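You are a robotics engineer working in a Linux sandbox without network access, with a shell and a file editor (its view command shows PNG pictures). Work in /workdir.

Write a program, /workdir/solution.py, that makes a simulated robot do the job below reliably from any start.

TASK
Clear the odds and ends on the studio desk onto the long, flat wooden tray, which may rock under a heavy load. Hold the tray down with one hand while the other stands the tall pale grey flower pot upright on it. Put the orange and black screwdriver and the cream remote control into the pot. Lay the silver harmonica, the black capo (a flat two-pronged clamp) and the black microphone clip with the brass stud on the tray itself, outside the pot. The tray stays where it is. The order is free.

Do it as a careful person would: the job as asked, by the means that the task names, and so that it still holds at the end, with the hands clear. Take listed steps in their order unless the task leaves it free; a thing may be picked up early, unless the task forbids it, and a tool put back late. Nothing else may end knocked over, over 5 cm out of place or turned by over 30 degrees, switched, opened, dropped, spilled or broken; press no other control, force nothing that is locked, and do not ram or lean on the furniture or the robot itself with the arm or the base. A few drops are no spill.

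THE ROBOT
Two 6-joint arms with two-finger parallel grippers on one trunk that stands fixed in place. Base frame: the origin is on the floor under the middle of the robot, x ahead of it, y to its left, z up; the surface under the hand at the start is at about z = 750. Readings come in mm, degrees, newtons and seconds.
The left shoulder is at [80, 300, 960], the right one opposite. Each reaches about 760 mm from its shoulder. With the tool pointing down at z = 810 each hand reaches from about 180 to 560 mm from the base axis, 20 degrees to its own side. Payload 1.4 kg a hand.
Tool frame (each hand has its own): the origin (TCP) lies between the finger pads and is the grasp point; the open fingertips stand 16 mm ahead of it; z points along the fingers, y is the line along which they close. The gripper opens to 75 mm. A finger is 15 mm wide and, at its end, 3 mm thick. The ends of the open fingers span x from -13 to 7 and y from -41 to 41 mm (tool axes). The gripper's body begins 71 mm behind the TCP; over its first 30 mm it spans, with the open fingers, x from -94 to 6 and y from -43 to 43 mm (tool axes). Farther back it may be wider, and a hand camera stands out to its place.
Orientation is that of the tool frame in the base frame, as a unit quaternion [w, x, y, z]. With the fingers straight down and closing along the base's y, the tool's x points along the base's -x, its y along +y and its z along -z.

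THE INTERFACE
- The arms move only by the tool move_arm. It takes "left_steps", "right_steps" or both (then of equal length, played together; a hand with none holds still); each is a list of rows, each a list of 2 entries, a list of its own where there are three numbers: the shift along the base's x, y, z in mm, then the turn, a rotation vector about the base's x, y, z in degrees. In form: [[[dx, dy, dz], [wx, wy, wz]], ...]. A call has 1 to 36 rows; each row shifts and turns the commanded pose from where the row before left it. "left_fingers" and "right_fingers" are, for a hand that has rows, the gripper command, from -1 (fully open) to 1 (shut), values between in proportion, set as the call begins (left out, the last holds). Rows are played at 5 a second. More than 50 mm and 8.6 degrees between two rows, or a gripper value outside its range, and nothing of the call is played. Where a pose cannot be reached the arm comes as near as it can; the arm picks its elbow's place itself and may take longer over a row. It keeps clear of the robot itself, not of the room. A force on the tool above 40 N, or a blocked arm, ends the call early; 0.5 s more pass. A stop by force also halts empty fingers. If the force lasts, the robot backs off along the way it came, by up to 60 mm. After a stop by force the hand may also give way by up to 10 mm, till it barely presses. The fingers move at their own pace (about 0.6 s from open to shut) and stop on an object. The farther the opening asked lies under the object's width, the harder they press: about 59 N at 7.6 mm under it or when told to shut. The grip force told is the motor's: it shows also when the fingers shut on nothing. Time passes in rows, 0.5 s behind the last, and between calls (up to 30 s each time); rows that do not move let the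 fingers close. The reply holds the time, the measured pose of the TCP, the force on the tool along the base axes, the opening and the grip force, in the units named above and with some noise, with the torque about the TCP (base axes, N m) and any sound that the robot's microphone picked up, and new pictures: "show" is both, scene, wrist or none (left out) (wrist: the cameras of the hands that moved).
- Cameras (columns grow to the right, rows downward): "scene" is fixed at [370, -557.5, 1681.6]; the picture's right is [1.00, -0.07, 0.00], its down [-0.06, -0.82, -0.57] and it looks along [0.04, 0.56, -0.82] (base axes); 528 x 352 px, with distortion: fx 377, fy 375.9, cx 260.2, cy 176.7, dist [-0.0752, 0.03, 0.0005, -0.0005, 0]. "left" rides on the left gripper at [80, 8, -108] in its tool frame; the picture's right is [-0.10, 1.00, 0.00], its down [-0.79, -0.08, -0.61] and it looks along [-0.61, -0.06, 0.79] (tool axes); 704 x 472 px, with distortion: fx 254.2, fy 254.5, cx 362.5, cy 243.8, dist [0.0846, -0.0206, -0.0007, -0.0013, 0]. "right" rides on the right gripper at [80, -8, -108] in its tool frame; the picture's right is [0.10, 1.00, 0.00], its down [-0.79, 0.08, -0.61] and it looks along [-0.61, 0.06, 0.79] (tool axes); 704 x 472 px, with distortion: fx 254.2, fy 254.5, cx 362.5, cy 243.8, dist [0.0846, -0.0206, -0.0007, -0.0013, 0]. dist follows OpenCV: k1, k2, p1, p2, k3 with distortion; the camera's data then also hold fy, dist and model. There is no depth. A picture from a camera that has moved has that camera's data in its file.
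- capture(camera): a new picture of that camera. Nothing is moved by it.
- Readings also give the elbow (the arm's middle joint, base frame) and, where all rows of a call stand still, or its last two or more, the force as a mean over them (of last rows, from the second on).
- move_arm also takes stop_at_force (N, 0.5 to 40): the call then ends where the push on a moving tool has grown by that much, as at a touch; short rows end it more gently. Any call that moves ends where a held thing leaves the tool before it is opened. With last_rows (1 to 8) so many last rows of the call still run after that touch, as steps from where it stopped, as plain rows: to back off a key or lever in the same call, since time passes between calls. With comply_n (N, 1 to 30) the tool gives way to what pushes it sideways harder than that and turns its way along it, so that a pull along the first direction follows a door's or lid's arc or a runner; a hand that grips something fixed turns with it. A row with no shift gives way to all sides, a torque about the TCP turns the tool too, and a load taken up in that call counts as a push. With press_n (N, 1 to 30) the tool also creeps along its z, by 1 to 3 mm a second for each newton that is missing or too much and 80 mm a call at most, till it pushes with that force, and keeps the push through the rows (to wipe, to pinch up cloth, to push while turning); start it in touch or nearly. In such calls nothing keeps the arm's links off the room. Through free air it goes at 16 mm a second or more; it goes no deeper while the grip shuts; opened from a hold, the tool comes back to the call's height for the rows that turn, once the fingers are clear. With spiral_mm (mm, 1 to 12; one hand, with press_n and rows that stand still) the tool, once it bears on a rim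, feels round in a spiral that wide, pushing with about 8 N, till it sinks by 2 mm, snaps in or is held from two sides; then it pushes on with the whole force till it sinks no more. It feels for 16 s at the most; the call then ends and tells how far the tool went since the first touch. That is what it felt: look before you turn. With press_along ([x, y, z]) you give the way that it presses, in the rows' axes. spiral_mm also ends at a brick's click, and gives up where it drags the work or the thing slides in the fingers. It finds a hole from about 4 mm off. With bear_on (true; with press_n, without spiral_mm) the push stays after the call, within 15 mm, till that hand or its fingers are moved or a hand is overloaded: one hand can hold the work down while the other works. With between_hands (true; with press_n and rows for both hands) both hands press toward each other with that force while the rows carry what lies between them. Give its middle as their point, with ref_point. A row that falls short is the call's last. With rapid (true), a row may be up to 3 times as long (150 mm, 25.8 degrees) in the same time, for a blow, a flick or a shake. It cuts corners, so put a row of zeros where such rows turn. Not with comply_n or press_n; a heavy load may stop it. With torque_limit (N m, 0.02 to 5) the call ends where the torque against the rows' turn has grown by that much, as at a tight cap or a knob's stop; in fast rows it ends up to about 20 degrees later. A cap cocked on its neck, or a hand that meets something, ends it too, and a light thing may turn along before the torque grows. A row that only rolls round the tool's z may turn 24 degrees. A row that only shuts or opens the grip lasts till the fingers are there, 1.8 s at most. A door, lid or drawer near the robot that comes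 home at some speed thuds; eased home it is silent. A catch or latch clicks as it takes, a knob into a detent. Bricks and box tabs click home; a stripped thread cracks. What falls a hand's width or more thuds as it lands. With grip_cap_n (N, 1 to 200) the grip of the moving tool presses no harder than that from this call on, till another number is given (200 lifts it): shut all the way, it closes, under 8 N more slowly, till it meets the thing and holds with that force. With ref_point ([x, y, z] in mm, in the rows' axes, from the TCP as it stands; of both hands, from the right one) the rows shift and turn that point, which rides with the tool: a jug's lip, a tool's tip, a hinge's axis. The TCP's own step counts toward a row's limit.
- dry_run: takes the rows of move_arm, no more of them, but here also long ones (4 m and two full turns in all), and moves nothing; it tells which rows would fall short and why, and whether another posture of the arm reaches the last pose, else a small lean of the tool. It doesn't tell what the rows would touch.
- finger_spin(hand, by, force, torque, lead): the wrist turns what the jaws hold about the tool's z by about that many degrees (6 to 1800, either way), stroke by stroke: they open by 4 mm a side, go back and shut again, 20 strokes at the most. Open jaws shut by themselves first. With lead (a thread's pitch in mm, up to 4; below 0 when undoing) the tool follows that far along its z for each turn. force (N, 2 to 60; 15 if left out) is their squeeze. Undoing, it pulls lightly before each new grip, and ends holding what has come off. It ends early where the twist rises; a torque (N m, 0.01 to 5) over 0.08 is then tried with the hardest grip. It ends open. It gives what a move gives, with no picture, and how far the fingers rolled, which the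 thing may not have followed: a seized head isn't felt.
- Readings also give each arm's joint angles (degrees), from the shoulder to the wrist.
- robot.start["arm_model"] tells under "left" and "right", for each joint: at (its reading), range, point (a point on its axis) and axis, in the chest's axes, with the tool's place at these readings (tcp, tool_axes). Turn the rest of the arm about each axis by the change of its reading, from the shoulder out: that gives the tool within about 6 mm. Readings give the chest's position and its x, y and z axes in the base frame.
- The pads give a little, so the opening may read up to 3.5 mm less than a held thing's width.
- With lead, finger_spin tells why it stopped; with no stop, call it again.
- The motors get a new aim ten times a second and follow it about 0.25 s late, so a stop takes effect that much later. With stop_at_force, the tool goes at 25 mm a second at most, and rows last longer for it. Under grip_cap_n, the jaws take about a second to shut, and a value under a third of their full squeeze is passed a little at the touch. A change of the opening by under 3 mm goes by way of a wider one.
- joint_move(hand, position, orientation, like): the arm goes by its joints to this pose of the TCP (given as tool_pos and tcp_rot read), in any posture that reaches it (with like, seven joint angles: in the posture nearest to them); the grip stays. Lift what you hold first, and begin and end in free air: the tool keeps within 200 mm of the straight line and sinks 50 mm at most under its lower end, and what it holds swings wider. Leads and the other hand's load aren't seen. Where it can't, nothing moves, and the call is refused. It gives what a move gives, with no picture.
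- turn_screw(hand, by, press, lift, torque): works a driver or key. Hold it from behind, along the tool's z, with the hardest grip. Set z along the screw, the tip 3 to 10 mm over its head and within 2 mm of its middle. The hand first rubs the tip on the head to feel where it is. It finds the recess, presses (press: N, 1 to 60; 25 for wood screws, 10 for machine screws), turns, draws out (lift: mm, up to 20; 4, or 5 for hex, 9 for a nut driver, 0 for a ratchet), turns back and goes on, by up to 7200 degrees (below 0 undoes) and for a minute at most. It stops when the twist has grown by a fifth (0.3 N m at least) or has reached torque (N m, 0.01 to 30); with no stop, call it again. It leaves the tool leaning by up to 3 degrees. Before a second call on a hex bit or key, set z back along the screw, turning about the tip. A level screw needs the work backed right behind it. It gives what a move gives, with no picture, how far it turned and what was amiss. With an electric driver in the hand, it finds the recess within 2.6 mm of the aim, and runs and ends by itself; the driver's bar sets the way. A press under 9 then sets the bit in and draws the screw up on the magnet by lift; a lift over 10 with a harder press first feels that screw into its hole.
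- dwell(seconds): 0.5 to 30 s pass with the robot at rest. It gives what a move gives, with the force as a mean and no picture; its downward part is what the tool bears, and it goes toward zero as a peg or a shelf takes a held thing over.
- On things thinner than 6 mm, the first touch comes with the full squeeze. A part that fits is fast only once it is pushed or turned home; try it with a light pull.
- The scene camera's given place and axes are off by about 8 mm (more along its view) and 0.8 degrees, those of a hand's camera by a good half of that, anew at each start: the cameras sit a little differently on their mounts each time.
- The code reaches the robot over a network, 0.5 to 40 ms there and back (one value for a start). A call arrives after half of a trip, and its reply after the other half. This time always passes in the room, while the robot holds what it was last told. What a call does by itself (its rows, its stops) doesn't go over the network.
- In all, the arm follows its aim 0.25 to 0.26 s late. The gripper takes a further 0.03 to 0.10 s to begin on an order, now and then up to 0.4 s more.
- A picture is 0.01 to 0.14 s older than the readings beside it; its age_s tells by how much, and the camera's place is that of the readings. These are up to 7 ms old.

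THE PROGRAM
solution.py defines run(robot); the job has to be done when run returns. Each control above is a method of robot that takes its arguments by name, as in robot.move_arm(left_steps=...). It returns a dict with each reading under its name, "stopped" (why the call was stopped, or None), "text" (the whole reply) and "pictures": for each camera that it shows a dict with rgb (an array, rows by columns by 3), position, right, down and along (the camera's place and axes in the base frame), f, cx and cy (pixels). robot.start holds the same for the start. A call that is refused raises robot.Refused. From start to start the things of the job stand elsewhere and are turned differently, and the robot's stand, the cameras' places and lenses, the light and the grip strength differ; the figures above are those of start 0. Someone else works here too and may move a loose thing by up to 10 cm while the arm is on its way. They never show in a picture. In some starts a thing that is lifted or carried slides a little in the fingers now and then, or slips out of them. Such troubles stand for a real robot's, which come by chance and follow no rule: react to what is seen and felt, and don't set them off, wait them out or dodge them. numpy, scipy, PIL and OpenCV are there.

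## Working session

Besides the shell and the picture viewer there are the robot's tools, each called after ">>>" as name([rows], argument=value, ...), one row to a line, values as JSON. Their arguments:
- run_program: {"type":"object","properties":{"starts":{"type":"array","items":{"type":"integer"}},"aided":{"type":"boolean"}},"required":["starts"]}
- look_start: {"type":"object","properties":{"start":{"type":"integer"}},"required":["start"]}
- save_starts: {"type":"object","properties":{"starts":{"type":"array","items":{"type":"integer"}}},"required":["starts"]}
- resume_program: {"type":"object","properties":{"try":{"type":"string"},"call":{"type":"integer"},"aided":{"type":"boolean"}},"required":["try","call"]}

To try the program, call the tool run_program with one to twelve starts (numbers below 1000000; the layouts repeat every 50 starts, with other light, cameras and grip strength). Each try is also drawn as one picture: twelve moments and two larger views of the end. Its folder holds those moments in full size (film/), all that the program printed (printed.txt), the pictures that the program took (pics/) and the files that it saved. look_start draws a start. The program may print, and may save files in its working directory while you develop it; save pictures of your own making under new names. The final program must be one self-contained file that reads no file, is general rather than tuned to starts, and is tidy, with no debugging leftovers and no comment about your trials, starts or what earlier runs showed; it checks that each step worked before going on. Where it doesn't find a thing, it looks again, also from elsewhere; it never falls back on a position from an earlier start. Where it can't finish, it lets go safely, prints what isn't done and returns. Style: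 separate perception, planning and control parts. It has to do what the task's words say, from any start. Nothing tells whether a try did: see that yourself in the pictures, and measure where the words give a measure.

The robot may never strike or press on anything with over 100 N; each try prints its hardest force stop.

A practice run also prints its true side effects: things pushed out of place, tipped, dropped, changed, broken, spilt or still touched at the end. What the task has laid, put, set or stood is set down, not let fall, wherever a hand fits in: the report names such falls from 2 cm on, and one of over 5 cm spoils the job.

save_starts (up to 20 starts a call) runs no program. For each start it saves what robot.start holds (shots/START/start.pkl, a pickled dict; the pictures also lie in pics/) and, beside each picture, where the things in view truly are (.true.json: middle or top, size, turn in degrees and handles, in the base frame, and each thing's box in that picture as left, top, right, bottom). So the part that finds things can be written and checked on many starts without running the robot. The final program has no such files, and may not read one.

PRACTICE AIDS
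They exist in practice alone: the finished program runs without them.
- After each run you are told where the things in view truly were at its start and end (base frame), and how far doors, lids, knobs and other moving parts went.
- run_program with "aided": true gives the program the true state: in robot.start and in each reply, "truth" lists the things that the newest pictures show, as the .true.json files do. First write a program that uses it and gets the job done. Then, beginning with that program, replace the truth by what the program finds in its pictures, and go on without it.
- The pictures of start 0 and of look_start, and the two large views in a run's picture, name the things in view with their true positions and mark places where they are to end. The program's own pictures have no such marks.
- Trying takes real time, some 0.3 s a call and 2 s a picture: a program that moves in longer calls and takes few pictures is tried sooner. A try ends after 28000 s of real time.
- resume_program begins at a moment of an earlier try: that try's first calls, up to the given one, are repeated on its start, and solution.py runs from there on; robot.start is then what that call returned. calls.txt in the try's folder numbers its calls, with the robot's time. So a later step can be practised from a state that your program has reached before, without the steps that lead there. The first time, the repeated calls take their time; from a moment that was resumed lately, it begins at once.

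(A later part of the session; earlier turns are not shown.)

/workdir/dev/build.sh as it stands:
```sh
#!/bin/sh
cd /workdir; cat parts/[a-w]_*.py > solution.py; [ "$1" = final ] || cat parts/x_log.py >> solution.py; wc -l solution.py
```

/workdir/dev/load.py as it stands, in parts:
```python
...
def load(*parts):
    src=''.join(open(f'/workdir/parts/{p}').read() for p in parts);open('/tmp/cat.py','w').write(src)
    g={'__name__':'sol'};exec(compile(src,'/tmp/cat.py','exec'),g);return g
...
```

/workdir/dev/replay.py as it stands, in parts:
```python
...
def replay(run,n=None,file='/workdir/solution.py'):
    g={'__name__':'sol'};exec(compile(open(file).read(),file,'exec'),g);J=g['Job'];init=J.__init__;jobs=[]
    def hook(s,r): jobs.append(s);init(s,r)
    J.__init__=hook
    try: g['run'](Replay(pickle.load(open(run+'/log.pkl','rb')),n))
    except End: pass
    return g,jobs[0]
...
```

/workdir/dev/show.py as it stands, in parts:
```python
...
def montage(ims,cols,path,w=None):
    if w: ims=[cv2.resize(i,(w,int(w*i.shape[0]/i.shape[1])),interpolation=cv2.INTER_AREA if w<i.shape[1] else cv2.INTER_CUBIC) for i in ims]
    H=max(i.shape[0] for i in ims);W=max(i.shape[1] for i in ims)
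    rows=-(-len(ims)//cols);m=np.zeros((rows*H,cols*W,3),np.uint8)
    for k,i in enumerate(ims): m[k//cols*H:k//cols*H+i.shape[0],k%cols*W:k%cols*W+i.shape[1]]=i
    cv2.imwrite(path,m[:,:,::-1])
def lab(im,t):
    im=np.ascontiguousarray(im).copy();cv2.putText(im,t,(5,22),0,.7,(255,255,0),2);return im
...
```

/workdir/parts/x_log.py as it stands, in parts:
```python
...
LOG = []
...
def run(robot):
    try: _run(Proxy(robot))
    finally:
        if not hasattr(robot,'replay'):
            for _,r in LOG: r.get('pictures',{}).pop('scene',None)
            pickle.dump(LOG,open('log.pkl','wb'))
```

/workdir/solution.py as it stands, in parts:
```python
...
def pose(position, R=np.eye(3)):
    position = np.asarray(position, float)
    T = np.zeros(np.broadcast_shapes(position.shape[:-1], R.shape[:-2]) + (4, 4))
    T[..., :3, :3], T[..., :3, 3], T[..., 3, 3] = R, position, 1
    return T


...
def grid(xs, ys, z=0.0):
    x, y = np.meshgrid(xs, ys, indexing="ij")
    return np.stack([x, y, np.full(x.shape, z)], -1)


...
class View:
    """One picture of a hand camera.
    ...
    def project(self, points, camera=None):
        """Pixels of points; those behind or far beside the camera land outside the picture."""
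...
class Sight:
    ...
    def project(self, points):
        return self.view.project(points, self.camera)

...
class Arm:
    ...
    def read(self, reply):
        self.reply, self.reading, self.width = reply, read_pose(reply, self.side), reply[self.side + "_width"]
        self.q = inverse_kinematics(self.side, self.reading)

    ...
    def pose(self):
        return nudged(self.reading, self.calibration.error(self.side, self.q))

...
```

>>> run_program(starts=[5])

```text
start 5: the program ran to its end; ended at 303 s after 115 calls; force stops 0; side effects: none; picture: runs/013_start5/film.png
truly, at the start (base frame, mm): capo middle [574.0, -48.0, 756.0], turned -90.0 degrees; keyboard tray middle [450.0, -10.0, 757.0], turned -90.0 degrees; flower pot middle [620.0, -170.0, 843.0], turned -90.0 degrees; cross screwdriver middle [580.0, 100.0, 765.0], turned -90.0 degrees; remote control middle [378.0, -395.0, 755.0], turned 6.0 degrees; harmonica middle [385.0, 269.0, 760.0], turned -90.0 degrees; microphone clip middle [500.0, 252.0, 765.0], turned -90.0 degrees; fifth c mini keyboard key middle [431.0, 320.0, 767.0], turned to -0.0 degrees (shut 0.0, open 3.0); fourth b mini keyboard key middle [429.0, 338.0, 767.0], turned to -0.0 degrees (shut 0.0, open 3.0); stop key middle [471.0, -323.0, 779.0], slid to -0.0 (shut 0.0, open 3.0); fourth a sharp mini keyboard key middle [448.0, 347.0, 773.0], turned to -0.0 degrees (shut 0.0, open 3.0); fourth a mini keyboard key middle [426.0, 357.0, 767.0], turned to -0.0 degrees (shut 0.0, open 3.0); play key middle [471.0, -351.0, 779.0], slid to -0.0 (shut 0.0, open 3.0); fourth g sharp mini keyboard key middle [449.0, 365.0, 773.0], turned to -0.0 degrees (shut 0.0, open 3.0); fourth g mini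 keyboard key middle [426.0, 375.0, 767.0], turned to -0.0 degrees (shut 0.0, open 3.0); fourth f sharp mini keyboard key middle [450.0, 383.0, 773.0], turned to -0.0 degrees (shut 0.0, open 3.0)
truly, at the end (base frame, mm): capo middle [463.0, 36.0, 764.0], turned -89.0 degrees; keyboard tray middle [450.0, -10.0, 757.0], turned -90.0 degrees; flower pot middle [461.0, -106.0, 851.0], turned -84.0 degrees; cross screwdriver middle [475.0, -85.0, 856.0], turned -33.0 degrees; harmonica middle [456.0, 180.0, 768.0], turned 0.0 degrees; microphone clip middle [457.0, 122.0, 773.0], turned -89.0 degrees; fourth b mini keyboard key middle [429.0, 338.0, 767.0], turned to -0.0 degrees (shut 0.0, open 3.0); fourth a mini keyboard key middle [426.0, 357.0, 767.0], turned to -0.0 degrees (shut 0.0, open 3.0); fifth c mini keyboard key middle [431.0, 320.0, 767.0], turned to -0.0 degrees (shut 0.0, open 3.0); fourth g mini keyboard key middle [426.0, 375.0, 767.0], turned to -0.0 degrees (shut 0.0, open 3.0); fourth a sharp mini keyboard key middle [448.0, 347.0, 773.0], turned to -0.0 degrees (shut 0.0, open 3.0); fourth g sharp mini keyboard key middle [449.0, 365.0, 773.0], turned to -0.0 degrees (shut 0.0, open 3.0); fourth f mini keyboard key middle [431.0, 394.0, 767.0], turned to -0.0 degrees (shut 0.0, open 3.0); fourth f sharp mini keyboard key middle [450.0, 383.0, 773.0], turned to -0.0 degrees (shut 0.0, open 3.0); fourth e mini keyboard key middle [431.0, 409.0, 767.0], turned to -0.0 degrees (shut 0.0, open 3.0); fourth d mini keyboard key middle [428.0, 429.0, 767.0], turned to -0.0 degrees (shut 0.0, open 3.0)
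truly, parts that move: fifth c mini keyboard key turns from 0 (shut) to 3 (open) degrees: -0 at the start, -0 to -0 on the way, -0 at the end; fourth b mini keyboard key turns from 0 (shut) to 3 (open) degrees: -0 at the start, -0 to -0 on the way, -0 at the end; stop key slides from 0 (shut) to 3 (open) mm: -0 at the start, -0 to -0 on the way, -0 at the end; fourth a sharp mini keyboard key turns from 0 (shut) to 3 (open) degrees: -0 at the start, -0 to -0 on the way, -0 at the end; fourth a mini keyboard key turns from 0 (shut) to 3 (open) degrees: -0 at the start, -0 to -0 on the way, -0 at the end; play key slides from 0 (shut) to 3 (open) mm: -0 at the start, -0 to -0 on the way, -0 at the end; fourth g sharp mini keyboard key turns from 0 (shut) to 3 (open) degrees: -0 at the start, -0 to -0 on the way, -0 at the end; fourth g mini keyboard key turns from 0 (shut) to 3 (open) degrees: -0 at the start, -0 to -0 on the way, -0 at the end
8 b [-3  2 -3  2 -1 -2]
  touch 2.9
  grip 33.7 of 34
    94 pick_up r t239 [366 -356 813 y95 l-13 t1] e [ 0.3 -0.2  0.5 -0.2  0.5  0. ] w 33.6 b [-3 -2 -3  0 -2 -2]
    95 deliver r t248 [475 -120 1071 y-41 l60 t-1] e [ 0.6 -1.4  1.5  0.2 -0.1 -0. ] w 33.8 b [-1  1 -4  2  0  2]
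    96 lower_into_pot r t250 [467 -120 1028 y-43 l60 t-1] e [-1.   0.9  1.1  0.4  0.1  0. ] w 33.8 b [-1  1 -4  2  0  2]
    97 lower_into_pot r t251 [461 -124 982 y-45 l61 t-2] e [-1.   0.2 -2.3  0.1  0.3  0.1] w 33.8 b [-1  1 -4  2  0  2]
    98 lower_into_pot r t253 [455 -126 941 y-48 l61 t-1] e [-0.4  0.7 -0.5  0.3  0.  -0.2] w 33.5 b [-1  1 -4  2  0  2]
    99 lower_into_pot r t254 [454 -126 940 y-48 l61 t-2] e [-0.8 -0.7 -0.5 -0.2  0.3 -0.1] w 33.5 b [-3  2 -3  2 -1 -2]
    101 lower_into_pot r t258 [453 -128 999 y-48 l61 t-3] e [-0.  -2.4 -0.9 -0.7  0.8 -0. ] w 49.7 b [-3  2 -3  2 -1 -2]
plan screwdriver left 2.7 w32 o58 skew0 [575 165 770 y89 l0 t-8] 3.4s
    102 park r t265 [300 -250 901 y9 l4 t0] e [ 0.7 -0.6  1.6  0.1  0.2 -0.1] w 49.7 b [-3  0  2 -3 -1 -2]
    103 approach l t269 [572 166 841 y89 l0 t-8] e [-2.6  0.6 11.2  0.1 -0.3 -0.3] w 58.2 b [  -1   -8 -107  122   -1   -1]
  check screwdriver [578.4  89.5 269. ] q0.85 v0 tray [447.9 -11.   -0. ] own [-0.6  0.3  0.1  0.1 -0.   0.1]
    104 pick_up l t271 [585 160 781 y89 l0 t-7] e [ 6.4 -0.2 -1.3  0.1  0.6  0.3] w 58.2 b [  -1   -8 -107  122   -1   -1]
    105 pick_up l t273 [589 159 772 y88 l0 t-8] e [11.  -1.9  9.7 -0.1 -0.1 -0. ] w 58.2 b [  -1   -8 -107  122   -1   -1]
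  touch 2.7
  grip 35.9 of 32
    107 pick_up l t278 [587 159 816 y88 l0 t-7] e [-1.4  0.3 -0.7  0.3  0.2 -0.1] w 35.4 b [  -1   -8 -108  122   -1   -1]
    109 deliver l t289 [437 -113 1149 y-96 l83 t1] e [-16.9  10.8   1.7  -0.5  -0.5   0.2] w 36.0 b [  -1   51 -199  160   -3   -5]
    110 lower_into_pot l t291 [458 -122 1114 y-96 l83 t1] e [ 2.  -1.7  8.1 -0.4 -0.7  0.2] w 36.0 b [  -1   51 -199  160   -3   -5]
    111 lower_into_pot l t294 [476 -127 1047 y-96 l82 t0] e [ 18.2 -11.3  -3.    0.1  -0.   -0. ] w 35.5 b [  -1   51 -199  160   -3   -5]
    112 lower_into_pot l t294 [474 -126 1042 y-96 l82 t0] e [-1.2  1.1 -5.3  0.5  1.1  0.1] w 35.5 b [  -1   -8 -107  122   -1   -1]
    114 lower_into_pot l t298 [465 -119 1087 y-96 l82 t-1] e [ -8.8   6.4 -14.6   0.4   1.    0.3] w 48.2 b [  -1   18 -182  163   -2   -6]
    115 park l t303 [331 332 918 y0 l5 t0] e [21.   2.9 18.4 -0.3 -0.2 -0.4] w 48.2 b [  -1  -14 -105  125    1   -1]
All is done.
```

```bash
cd /workdir && cut -c1-170 runs/013_start5/printed.txt | head -130
```

```text
    1 __init__ l t2 [369 130 949 y-20 l0 t0] e [-0.8  0.2 -0.9 -0.2 -0.2 -0. ] w 75.0 b [ 0  5 -8  6  0  0]
    2 __init__ l t4 [460 59 990 y-31 l22 t0] e [ 0.6 -0.1  0.8  0.  -0.1  0.2] w 75.0 b [ 0  5 -8  4 -1 -1]
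    3 __init__ l t6 [500 241 939 y-8 l13 t0] e [ 0.3  1.2 -1.   0.1  0.2 -0.2] w 75.0 b [ 0  5 -8  4 -1  2]
    4 __init__ r t8 [368 -129 949 y20 l0 t0] e [-1.2  0.9 -0.1  0.1  0.5  0.2] w 75.1 b [0 0 0 0 0 1]
    5 __init__ r t10 [458 -79 989 y29 l21 t0] e [-1.2  0.3 -0.4 -0.   0.3 -0. ] w 75.1 b [ 0  0  0 -2  0  0]
    6 __init__ r t12 [473 -271 990 y3 l22 t0] e [ 3.3 -1.6  0.5 -0.4 -0.2 -0.1] w 75.1 b [ 0 -6 10 -4  0  0]
  find pot [ 617. -172.    0.] q0.79 v0
  find screwdriver [575.5  94.  269.5] q0.78 v0
  find remote [ 376.3 -397.    96. ] q0.89 v0
  find harmonica [385.6 267.5  90. ] q0.84 v0
  find capo [571.  -50.   -1.6] q0.83 v0
  find clip [497.  259.5  -1. ] q0.83 v0
  find tablet [683.  48.   0.] q0.89 v0
tray [447.5 -11.   -0.  345.9] -1
plan harmonica left 2.8 w28 o58 skew0 [385 271 766 y-89 l0 t0] 1.7s
    7 park r t33 [298 -249 898 y10 l5 t0] e [-1.7  0.1 -1.   0.1 -0.4  0.2] w 75.1 b [ 0 -6  9 -3  0  1]
    8 approach l t37 [387 271 825 y-89 l0 t0] e [ 1.9 -0.7 -0.4 -0.4  0.   0.4] w 58.0 b [ 2  1 -3  3 -1  0]
  check harmonica [384.1 265.3  90. ] q0.88 v0 tray [447.6 -11.   -0. ] own [-1.3  0.   0.3  0.  -0.   0. ]
    9 pick_up l t39 [382 269 778 y-89 l0 t0] e [-1.9  0.1  0.6  0.   0.5 -0. ] w 58.0 b [ 2  1 -3  3 -1  0]
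    10 pick_up l t41 [382 270 768 y-89 l0 t0] e [-1.7  1.1  9.   0.1  0.3  0.2] w 57.8 b [ 2  1 -3  3 -1  0]
  touch 2.0
  grip 27.4 of 28
    12 pick_up l t45 [383 270 813 y-89 l0 t0] e [ 0.  -0.   0.5 -0.2  0.1 -0.2] w 27.4 b [ 2  1 -3  3 -1  0]
    13 deliver l t49 [454 177 819 y0 l0 t0] e [ 0.4 -1.2  0.9  0.  -0.3 -0.2] w 27.4 b [ 2  2 -4  5 -1  0]
    14 set_on_tray l t51 [453 178 785 y0 l0 t0] e [-0.6 -0.2 -0.1 -0.1  0.1  0. ] w 27.4 b [ 2  2 -4  5 -1  0]
    15 set_on_tray l t53 [453 179 776 y0 l0 t0] e [-0.4  0.2  9.6  0.   0.1  0.2] w 27.4 b [ 2  2 -4  5 -1  0]
  touch 2.6
    16 set_on_tray l t54 [453 179 777 y0 l0 t0] e [-0.   0.4  0.5  0.   0.  -0. ] w 27.4 b [ 2  1 -3  3 -1  0]
    18 set_on_tray l t58 [451 179 835 y0 l0 t0] e [-2.   0.7 -2.2  0.2  0.5 -0.1] w 50.4 b [ 1 -1 -6  3 -1  0]
    19 lies_on_tray l t60 [505 170 877 y10 l0 t-12] e [ 1.4  0.8  3.   0.1 -0.2 -0.3] w 75.2 b [ 1 -1 -4  1 -2  4]
  check harmonica [ 453.1  178.4 -178.7] q0.89 v0 tray [447.6 -11.   -0. ] own [-0.8 -1.1 -0.8  0.2  0.  -0.2]
plan clip left 2.2 w55 o75 skew0 [496 254 766 y-91 l0 t0] 0.8s
    20 approach l t65 [496 253 826 y-90 l0 t0] e [-0.  -0.5  0.6 -0.3 -0.1  0.4] w 75.2 b [ 2 -1 -4  1  1  0]
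  check clip [498.5 258.7   0.4] q0.83 v0 tray [447.6 -11.   -0. ] own [-0.5  0.6  0.2 -0.1  0.1 -0. ]
    21 pick_up l t67 [499 251 781 y-89 l0 t0] e [ 1.3 -1.3  3.4 -0.2 -0.5 -0. ] w 75.2 b [ 2 -1 -4  1  1  0]
    22 pick_up l t70 [500 253 768 y-89 l0 t0] e [ 2.1  0.3  9.8 -0.1 -0.6  0.1] w 75.2 b [ 2 -1 -4  1  1  0]
  touch 2.6
  grip 54.4 of 55
    24 pick_up l t74 [498 254 812 y-89 l0 t0] e [-0.1 -0.2 -0.7 -0.1 -0.1 -0.2] w 54.2 b [ 2 -1 -7  4  1  0]
    25 deliver l t76 [459 121 821 y-89 l0 t0] e [ 0.8 -2.4  3.1 -0.4 -0.4 -0.3] w 54.2 b [ 2  3 -7  4  3  0]
    26 set_on_tray l t78 [458 123 787 y-89 l0 t0] e [-0.4  0.1  1.1 -0.  -0.4  0.1] w 54.2 b [ 2  3 -7  4  3  0]
    27 set_on_tray l t80 [458 123 776 y-89 l0 t0] e [-0.3  0.   9.3  0.1 -0.   0.1] w 54.2 b [ 2  3 -7  4  3  0]
  touch 2.3
    28 set_on_tray l t81 [458 124 776 y-89 l0 t0] e [ 0.3  0.4  0.7 -0.2  0.  -0. ] w 54.2 b [ 2 -1 -4  1  1  0]
    30 set_on_tray l t85 [460 123 837 y-89 l0 t0] e [-1.4  0.  -0.1  0.1  0.1 -0. ] w 74.9 b [ 1 -1 -7  2  1  0]
    31 lies_on_tray l t87 [462 80 859 y-100 l-2 t2] e [ 0.7 -1.4  4.8 -0.2 -0.3  0. ] w 74.9 b [ 1  2 -7  2  1 -1]
  check clip [454.7 128.2   1.9] q0.85 v0 tray [447.6 -11.   -0. ] own [-0.  -0.  -0.3  0.   0.1 -0. ]
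plan capo right 1.1 w9 o32 skew0 [550 -72 770 y77 l6 t-12] 0.6s
    32 park l t92 [310 330 902 y0 l5 t0] e [ 0.5  0.5  2.8  0.1 -0.4 -0.2] w 74.9 b [ 1  2 -5 -1  0  1]
    33 approach r t96 [549 -72 833 y77 l6 t-11] e [-1.2 -0.4  3.1  0.1  0.  -0.2] w 49.9 b [ 0  0  3 -3  1 -1]
  check capo [570.2 -52.2  -0.3] q0.82 v0 tray [447.8 -11.   -0. ] own [-0.1 -0.  -1.7  0.1  0.2 -0. ]
    34 pick_up r t98 [549 -73 782 y78 l6 t-12] e [-0.6  1.3  0.   0.1 -0.  -0.1] w 32.0 b [ 0  0  3 -3  1 -1]
    35 pick_up r t100 [550 -76 769 y78 l5 t-12] e [ 0.3 -1.1  6.7 -0.1 -0.   0. ] w 32.0 b [ 0  0  3 -3  1 -1]
  touch -0.3
  grip 8.0 of 9
    37 pick_up r t104 [550 -78 807 y78 l5 t-12] e [-1.  -1.4 -6.6 -0.3  0.4 -0. ] w 8.0 b [ 0 -4 -4  3  0 -1]
    38 deliver r t106 [437 6 823 y78 l5 t-12] e [-1.4  0.9 -0.1 -0.  -0.   0.2] w 8.0 b [ 0 -4 -4  3  0 -1]
    39 set_on_tray r t108 [439 7 794 y78 l6 t-12] e [ 0.6  1.7  4.2  0.2 -0.2  0.1] w 8.0 b [ 0 -4 -4  3  0 -1]
    40 set_on_tray r t110 [441 7 778 y78 l6 t-12] e [ 2.4  1.9  7.2  0.2 -0.3 -0.2] w 8.0 b [ 0 -4 -4  3  0 -1]
  touch 0.1
    41 set_on_tray r t111 [441 7 778 y78 l6 t-12] e [ 0.  -0.   0.1 -0.  -0.  -0. ] w 8.0 b [ 0  0  3 -3  1 -1]
    43 set_on_tray r t115 [444 5 836 y78 l5 t-13] e [-0.6 -1.9 -3.4 -0.4  0.3  0.2] w 31.0 b [ 0 -2 -1 -2  1 -1]
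    44 park r t119 [302 -247 900 y10 l5 t0] e [ 2.   2.3  1.  -0.1 -0.4  0.3] w 31.0 b [-5 -4  4 -1 -2 -1]
    45 lies_on_tray l t122 [498 91 900 y69 l-16 t-19] e [ 0.5  0.5  0.3  0.  -0.5 -0.1] w 74.9 b [ 1  4 -9  0  0  2]
  check capo [459.9  34.7  -0.5] q0.89 v0 tray [447.8 -11.   -0. ] own [ 0.   0.7 -0.   0.2  0.2  0. ]
plan pot right 1.9 w9 o52 skew0 [593 -107 915 y20 l42 t0] 0.2s
    46 park l t126 [312 329 899 y0 l5 t0] e [ 2.2 -0.1 -0.8 -0.2 -0.1  0.1] w 74.9 b [ 1  0 -6  3  2  2]
    47 hold_tray l t129 [502 137 838 y0 l0 t0] e [-1.3 -1.1  4.6  0.1 -0.6 -0.1] w 0.0 b [  1  13 -20   8   2   2]
    48 hold_tray l t131 [505 138 784 y0 l0 t0] e [ 1.4 -0.9 -1.3  0.  -0.1  0.1] w 0.0 b [  1  13 -20   8   2   2]
    49 hold_tray l t133 [505 137 776 y0 l0 t0] e [ 1.9 -1.3  9.   0.1 -0.  -0. ] w 0.0 b [  1  13 -20   8   2   2]
  touch 2.0
    51 approach r t138 [594 -111 976 y20 l42 t0] e [ 1.1 -4.2  1.   0.2 -0.1  0. ] w 52.2 b [ 0 -1  1 -1 -2  2]
  find pot [ 708. -102.    0.] q0.55 v0
  check pot [ 708. -102.    0.] q0.55 v0 tray [447.8 -11.   -0. ] own [0. 0. 0. 0. 0. 0.]
plan pot None 0.1s
Setback: no hand can take the pot to its place
    52 recover r t140 [594 -110 975 y20 l42 t0] e [ 0.   0.4  0.2  0.  -0.  -0. ] w 52.2 b [ 0 -1  1 -1 -2  2]
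    54 recover r t144 [595 -111 1037 y19 l42 t0] e [ 0.5  0.5  1.   0.1 -0.1  0. ] w 66.2 b [ 0 -1  1 -1 -2  2]
    55 release_tray l t147 [505 137 814 y0 l0 t0] e [ -0.3  -0.2 -20.8  -0.1   0.3  -0.1] w 0.0 b [  1   2 -46  43   2   2]
    56 release_tray l t148 [504 138 834 y0 l0 t0] e [-1.3  0.2 -0.3  0.   0.1  0. ] w 0.0 b [  1   2 -53  45   2   2]
    57 park l t151 [319 330 904 y0 l5 t0] e [ 8.9  0.7  4.8  0.4 -0.7 -0.1] w 0.0 b [ -1  -7 -32  41  -1   0]
    58 seek r t153 [521 -189 1027 y20 l23 t-15] e [-0.9  0.2 -3.4  0.2  0.5 -0.5] w 75.3 b [ 0 -3  1 -1 -1 -4]
  find pot [ 618.5 -172.     0. ] q0.82 v0
plan pot right 1.9 w9 o52 skew0 [594 -107 915 y20 l42 t0] 0.3s
    59 hold_tray l t157 [501 138 840 y0 l0 t0] e [-2.4 -0.6  6.1 -0.3 -0.2  0.1] w 0.0 b [ -1   8 -47  44  -1   0]
    60 hold_tray l t159 [505 139 785 y0 l0 t0] e [ 1.9  0.6 -0.2 -0.2  0.2  0.2] w 0.0 b [ -1   8 -47  44  -1   0]
    61 hold_tray l t162 [506 137 776 y0 l0 t0] e [ 2.5 -1.7  8.9 -0.1  0.4  0.1] w 0.0 b [ -1   8 -47  44  -1   0]
  touch 2.0
    63 approach r t165 [593 -105 977 y20 l41 t0] e [-1.8  1.2  2.2 -0.3 -0.   0.7] w 52.1 b [ 0 -1  3 -5 -1  2]
  find pot [713.5 -92.    0. ] q0.54 v0
  check pot [713.5 -92.    0. ] q0.54 v0 tray [447.8 -11.   -0. ] own [0. 0. 0. 0. 0. 0.]
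plan pot None 0.1s
Setback: no hand can take the pot to its place
    64 recover r t166 [593 -105 976 y20 l41 t0] e [-0.  -0.  -0.3  0.  -0.  -0. ] w 52.1 b [ 0 -1  3 -5 -1  2]
    66 recover r t170 [594 -105 1035 y20 l42 t0] e [ 1.7 -0.1  0.2  0.  -0.1  0. ] w 65.9 b [ 0 -1  6 -5 -1  2]
    67 release_tray l t173 [501 138 813 y0 l-1 t0] e [ -4.6   1.1 -21.6   0.2   1.   -0.1] w 0.0 b [ -1   2 -85  78  -1   0]
    68 release_tray l t174 [500 138 834 y0 l-1 t0] e [-1.   0.3  0.2  0.  -0.1  0. ] w 0.0 b [ -1   2 -97  85  -1   0]
    69 park l t177 [325 333 908 y0 l6 t0] e [15.4  3.4  9.   0.1 -1.1  0.5] w 0.0 b [ -1 -16 -57  73  -1  -1]
    70 seek r t179 [521 -186 1026 y21 l22 t-16] e [-0.6  2.7 -3.9 -0.1  0.7  0.1] w 75.1 b [-3 -8 11 -5  0 -1]
  find pot [ 619.  -172.5    0. ] q0.82 v0
plan pot right 1.9 w9 o52 skew0 [595 -107 915 y20 l42 t0] 0.2s
    71 hold_tray l t182 [499 139 841 y0 l0 t0] e [-4.4  0.8  7.7  0.  -0.1  0.1] w 0.0 b [ -1   5 -79  76  -1  -1]
    72 hold_tray l t184 [505 139 781 y0 l0 t0] e [ 1.5  0.6 -4.2  0.1  0.6  0.3] w 0.0 b [ -1   5 -79  76  -1  -1]
    73 hold_tray l t187 [511 136 776 y0 l0 t0] e [ 7.5 -2.9  9.4 -0.3 -0.7 -0. ] w 0.0 b [ -1   5 -79  76  -1  -1]
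  touch 2.2
    75 approach r t190 [592 -109 976 y20 l41 t0] e [-2.8 -1.9  1.8 -0.2  0.   0. ] w 52.0 b [-2  1  9 -5 -1  1]
  find pot [710. -99.   0.] q0.54 v0
  check pot [ 615.3 -170.2    0. ] q0.53 v0 tray [447.8 -11.   -0. ] own [0. 0. 0. 0. 0. 0.]
    76 pick_up r t193 [589 -107 910 y19 l41 t0] e [-2.4 -2.6 -4.7 -0.3  0.5 -0.1] w 52.0 b [-2  1  9 -5 -1  1]
  grip 9.7 of 9
    78 pick_up r t198 [590 -112 943 y19 l40 t-1] e [ -1.5  -2.9 -12.4  -0.7   1.1   0. ] w 9.7 b [-2 -6 -2 -2 -2  1]
    79 deliver r t203 [423 -63 967 y32 l41 t0] e [-2.6 -0.9 -0.4 -0.1  0.8  0.1] w 9.6 b [ -1  -6   0 -14  -2   1]
    80 set_on_tray r t204 [425 -62 937 y32 l42 t0] e [-0.3  0.2  2.1  0.2 -0.1  0. ] w 9.6 b [ -1  -6   0 -14  -2   1]
    81 set_on_tray r t206 [428 -60 926 y31 l43 t0] e [ 2.4  1.5 10.4  0.2 -1.1 -0.2] w 9.6 b [ -1  -6   0 -14  -2   1]
  touch 3.4
    82 set_on_tray r t208 [427 -61 925 y31 l42 t0] e [-1.4 -0.3 -1.2 -0.1  0.3  0. ] w 9.6 b [-2  1  9 -5 -1  1]
    84 set_on_tray r t212 [425 -62 978 y32 l42 t0] e [-1.6 -1.9 -6.9 -0.4  0.4  0. ] w 45.4 b [-2  0 -3  2 -1  1]
    85 release_tray l t214 [506 136 809 y0 l0 t0] e [ -5.    1.3 -26.    0.1   0.7   0. ] w 0.0 b [  -1    5 -138  128   -1   -1]
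    86 release_tray l t215 [502 137 829 y0 l0 t0] e [-3.4  0.9 -0.4  0.   0.   0. ] w 0.0 b [  -1    6 -164  141   -1   -1]
    87 park l t218 [332 332 912 y0 l6 t0] e [21.8  2.4 13.1  0.  -1.8  0.2] w 0.0 b [  -1  -17 -110  127   -1   -3]
    88 lies_on_tray r t220 [436 -146 1026 y46 l14 t-16] e [-0.6  0.8  0.1  0.2  0.1 -0.2] w 75.0 b [-3  0 -3  2  0 -2]
  check pot [ 459.  -108.7   11.8] q0.78 v0 tray [447.9 -11.   -0. ] own [-0.7  1.6  0.9 -0.  -0.   0. ]
plan remote right 3.2 w34 o60 skew0 [371 -355 765 y96 l-11 t0] 6.2s
    89 park l t228 [312 330 899 y0 l4 t0] e [ 2.9  0.1 -0.5  0.4  0.1 -0.1] w 0.0 b [  -1  -24 -104  127   -1   -4]
    90 approach r t231 [371 -356 825 y96 l-12 t0] e [-0.4 -0.9  0.6 -0.1 -0.   0. ] w 60.1 b [-3  2 -3  2 -1 -2]
  check remote [ 376.2 -396.3   96. ] q0.93 v0 tray [447.9 -11.   -0. ] own [-0.3  1.   0.7  0.1 -0.   0. ]
    91 pick_up r t233 [371 -354 777 y96 l-12 t0] e [-0.8  0.1  0.5 -0.   0.2  0.2] w 60.1 b [-3  2 -3  2 -1 -2]
    92 pick_up r t235 [370 -355 768 y96 l-12 t0] e [-1.4 -1.1  9.8 -0.6  0.1  0.3] w 59.8 b [-3  2 -3  2 -1 -2]
  touch 2.9
  grip 33.7 of 34
```

View /workdir/runs/013_start5/film.png

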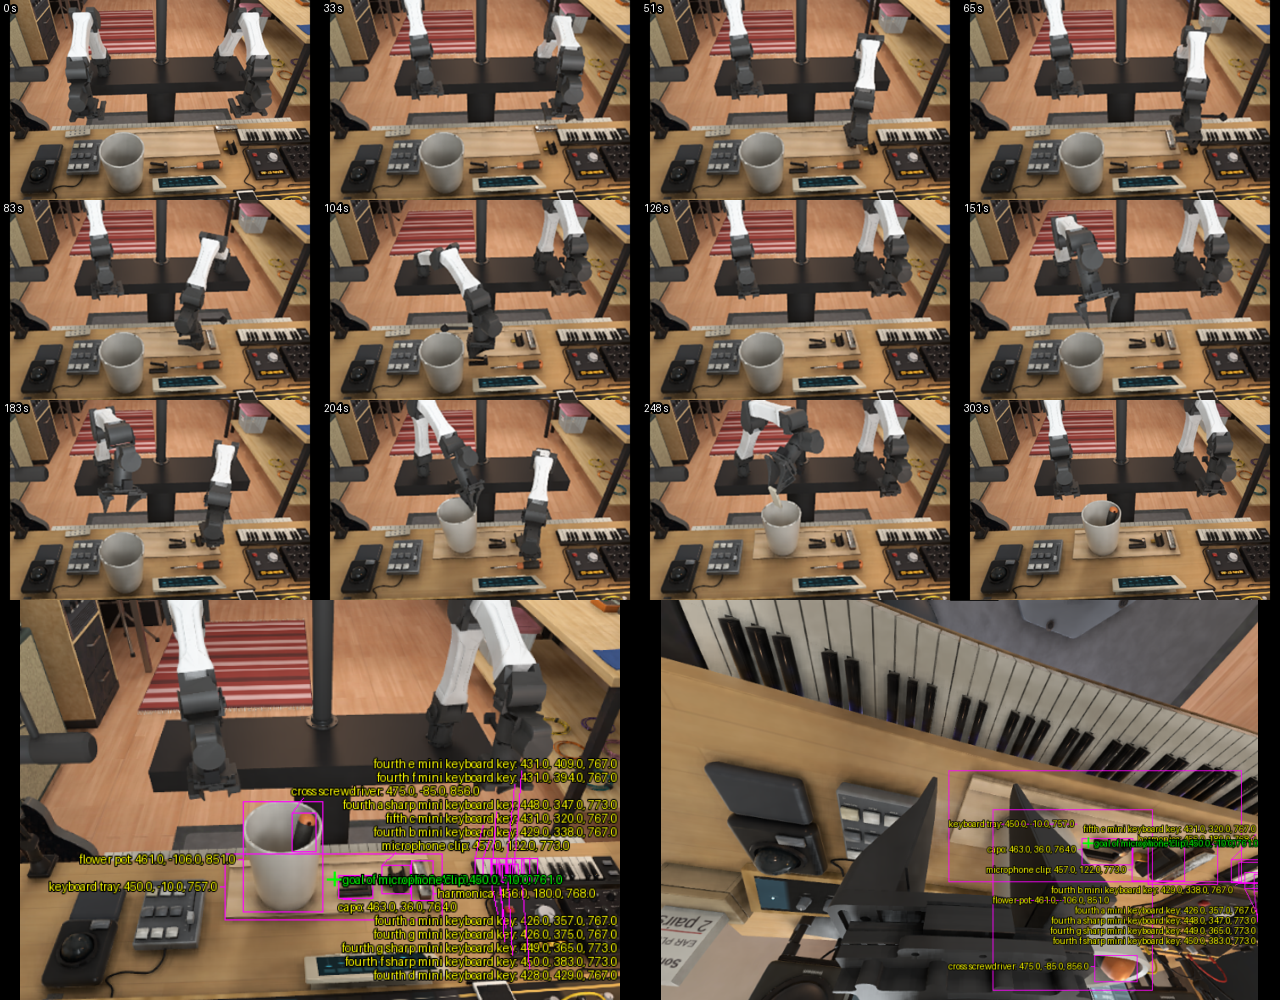

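```bash
cd /workdir && cat dev/show.py dev/replay.py; ls runs/013_start5 runs/013_start5/pics | head -60
```

```text
import sys,pickle,cv2,numpy as np
def montage(ims,cols,path,w=None):
    if w: ims=[cv2.resize(i,(w,int(w*i.shape[0]/i.shape[1])),interpolation=cv2.INTER_AREA if w<i.shape[1] else cv2.INTER_CUBIC) for i in ims]
    H=max(i.shape[0] for i in ims);W=max(i.shape[1] for i in ims)
    rows=-(-len(ims)//cols);m=np.zeros((rows*H,cols*W,3),np.uint8)
    for k,i in enumerate(ims): m[k//cols*H:k//cols*H+i.shape[0],k%cols*W:k%cols*W+i.shape[1]]=i
    cv2.imwrite(path,m[:,:,::-1])
def lab(im,t):
    im=np.ascontiguousarray(im).copy();cv2.putText(im,t,(5,22),0,.7,(255,255,0),2);return im
if __name__=='__main__':
    log=pickle.load(open(sys.argv[1]+'/log.pkl','rb'));cams=sys.argv[2].split(',')
    tags=sys.argv[5].split(',') if len(sys.argv)>5 else None
    ims=[lab(r['pictures'][c]['rgb'],f'{i} {t} {c}') for i,(t,r) in enumerate(log) for c in cams if c in r.get('pictures',{}) and (not tags or t in tags)]
    montage(ims,int(sys.argv[3]),'/workdir/pics/v.png',int(sys.argv[4]))
# feeds a try's recorded replies to the program, to look at its decisions again
import sys,runpy,pickle,numpy as np
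class End(BaseException): pass
class Replay:
    replay=True;Refused=KeyError
    def __init__(s,log,n): s.log=log[:n];s.start=log[0][1];s.k=0
    def move_arm(s,**k):
        s.k+=1
        if s.k>=len(s.log): raise End
        return s.log[s.k][1]
def replay(run,n=None,file='/workdir/solution.py'):
    g={'__name__':'sol'};exec(compile(open(file).read(),file,'exec'),g);J=g['Job'];init=J.__init__;jobs=[]
    def hook(s,r): jobs.append(s);init(s,r)
    J.__init__=hook
    try: g['run'](Replay(pickle.load(open(run+'/log.pkl','rb')),n))
    except End: pass
    return g,jobs[0]
if __name__=='__main__': replay(sys.argv[1],int(sys.argv[2]) if len(sys.argv)>2 else None)
runs/013_start5:
calls.txt
film
film.png
pics
printed.txt
solution.py

runs/013_start5/pics:
000_left.json
000_left.png
000_right.json
000_right.png
000_scene.json
000_scene.png
001_left.json
001_left.png
002_left.json
002_left.png
003_left.json
003_left.png
005_right.json
005_right.png
006_right.json
006_right.png
007_right.json
007_right.png
011_left.json
011_left.png
026_left.json
026_left.png
027_left.json
027_left.png
042_left.json
042_left.png
045_right.json
045_right.png
061_left.json
061_left.png
069_right.json
069_right.png
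078_right.json
078_right.png
084_right.json
084_right.png
092_right.json
092_right.png
098_right.json
098_right.png
114_right.json
114_right.png
117_right.json
117_right.png
132_left.json
132_left.png
```

```bash
cd /workdir && ls -la runs/011_start4 runs/012_start5 runs/010_start5 | grep -i pkl; head -20 runs/013_start5/calls.txt | cut -c1-200; cat runs/013_start5/pics/061_left.json; df -h /workdir | tail -1
```

```text
-rw-r--r--  1 agent agent 15615236 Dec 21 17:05 log.pkl
-rw-r--r--  1 agent agent 8551249 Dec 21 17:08 log.pkl
1 2.0 s move_arm
2 3.8 s move_arm
3 6.0 s move_arm
4 8.1 s move_arm
5 9.9 s move_arm
6 12.2 s move_arm
7 32.8 s move_arm
8 36.6 s move_arm
9 38.9 s move_arm
10 41.0 s move_arm
11 42.9 s move_arm
12 45.2 s move_arm
13 49.4 s move_arm
14 50.9 s move_arm
15 52.8 s move_arm
16 54.0 s move_arm
17 55.5 s move_arm
18 57.8 s move_arm
19 59.5 s move_arm
20 64.9 s move_arm
{"position": [425.8, 69.6, 1019.1], "right": [-0.7965, 0.4253, -0.4298], "down": [0.2875, 0.8918, 0.3495], "along": [0.532, 0.1548, -0.8325], "f": 254.2, "cx": 362.5, "cy": 243.8, "fy": 254.5, "dist": [0.0846, -0.0206, -0.0007, -0.0013, 0], "model": "radial", "age_s": 0.091}/dev/vda        252G  2.1G   80G   3% /
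```

```bash
cd /workdir && python -c "
import sys;sys.path.insert(0,'dev')
from show import *
ims=[lab(cv2.imread('runs/013_start5/pics/'+n+'.png')[:,:,::-1],n) for n in ('069_right','078_right','114_right','045_right')]
montage(ims,2,'pics/v.png')"
```

```text
(no output)
```

View /workdir/pics/v.png

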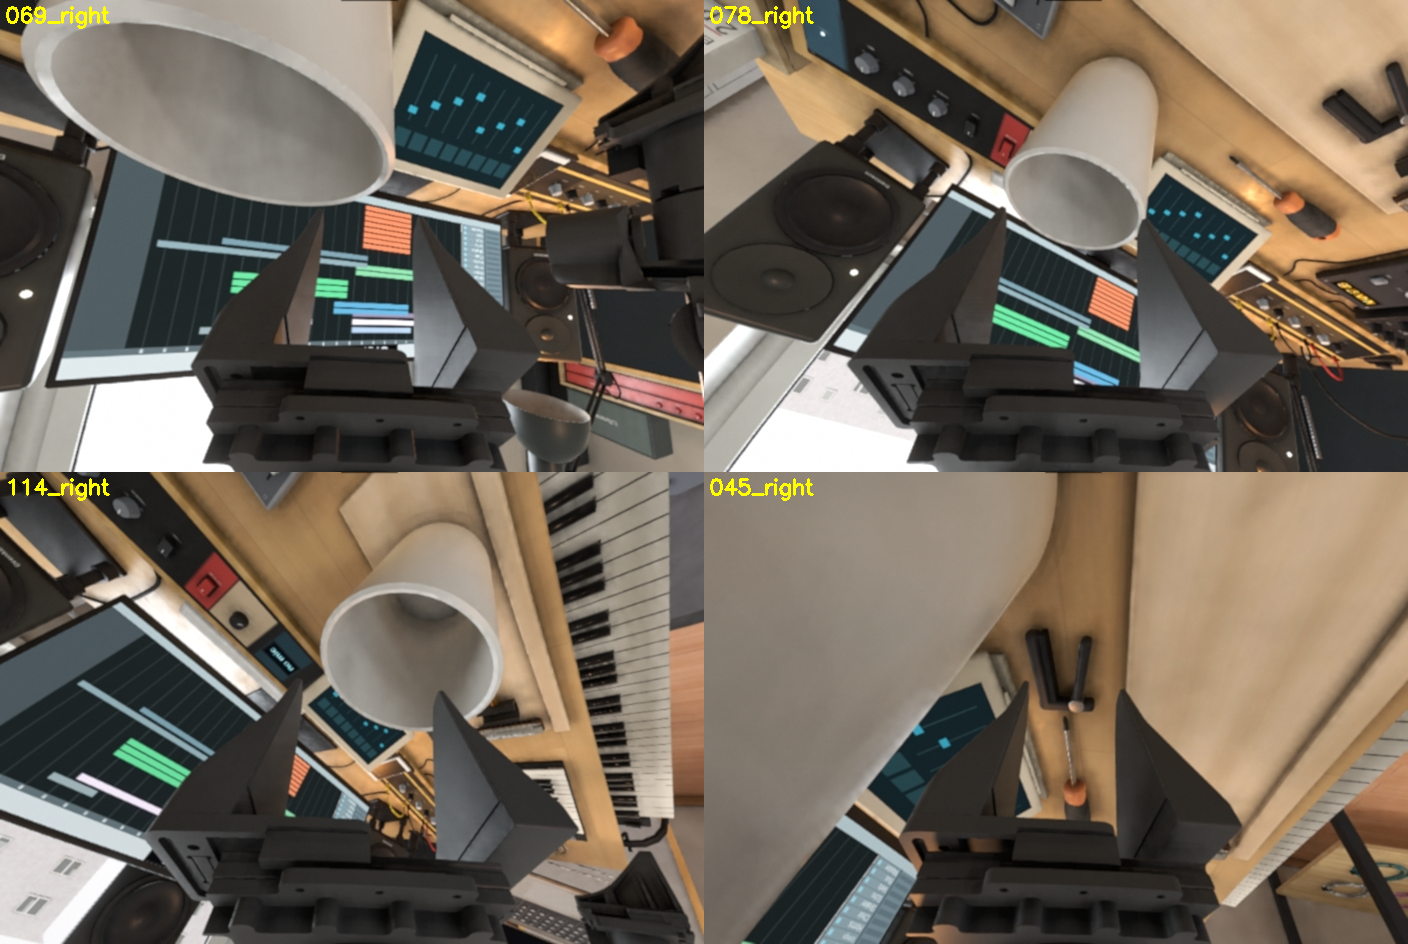

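```bash
cd /workdir && python - <<'E'
import re
s=open('parts/x_log.py').read()
s=s.replace("""            for _,r in LOG: r.get('pictures',{}).pop('scene',None)
""","""            for _,r in LOG:
                r.get('pictures',{}).pop('scene',None)
                for p in r.get('pictures',{}).values(): p.pop('rgb',None)
""")
open('parts/x_log.py','w').write(s)
open('dev/logs.py','w').write('''import pickle,glob,json,cv2,numpy as np
def load_log(run):
    if not run.startswith(('runs','/')): run=glob.glob('/workdir/runs/%s_*'%run)[0]
    log=pickle.load(open(run+'/log.pkl','rb'))
    for side in('left','right'):
        files=sorted(glob.glob(run+'/pics/*_%s.png'%side))
        for _,r in log:
            p=r.get('pictures',{}).get(side)
            if p is not None and 'rgb' not in p:
                f=files.pop(0);p['rgb']=np.ascontiguousarray(cv2.imread(f)[:,:,::-1])
    return log
''')
s=open('dev/replay.py').read()
s=s.replace("import sys,runpy,pickle,numpy as np","import sys,runpy,pickle,numpy as np\nsys.path.insert(0,'/workdir/dev')\nfrom logs import load_log").replace("pickle.load(open(run+'/log.pkl','rb'))","load_log(run)")
open('dev/replay.py','w').write(s)
s=open('dev/show.py').read()
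s=s.replace("log=pickle.load(open(sys.argv[1]+'/log.pkl','rb'))","from logs import load_log;log=load_log(sys.argv[1])").replace("(not tags or t in tags)","(not tags or t in tags or str(i) in tags)")
open('dev/show.py','w').write(s)
E
cat > dev/rim0.py <<'E'
import sys,json,cv2,numpy as np
sys.path.insert(0,'dev')
from show import *
g={};exec(open('solution.py').read().split('# ---- development')[0],g);globals().update(g)
def cam(n):
    j=json.load(open('runs/013_start5/pics/'+n+'.json'));j['rgb']=cv2.imread('runs/013_start5/pics/'+n+'.png')[:,:,::-1]
    v=View.__new__(View);v.lens=j;axes=np.array([j['right'],j['down'],j['along']]).T
    return v,pose(j['position'],Rotation.from_matrix(axes).as_matrix())
out=[]
for n,c,z in(('069_right',(620,-170),935),('078_right',(620,-170),935),('114_right',(461,-106),943)):
    v,C=cam(n);P=grid(c[0]+np.arange(-110,110,.5),c[1]+np.arange(-110,110,.5),z)
    px=v.project(P,C).astype(np.float32)
    out.append(cv2.remap(v.lens['rgb'],px,None,cv2.INTER_LINEAR))
montage(out,3,'pics/v.png')
E
python dev/rim0.py
```

```text
(no output)
```

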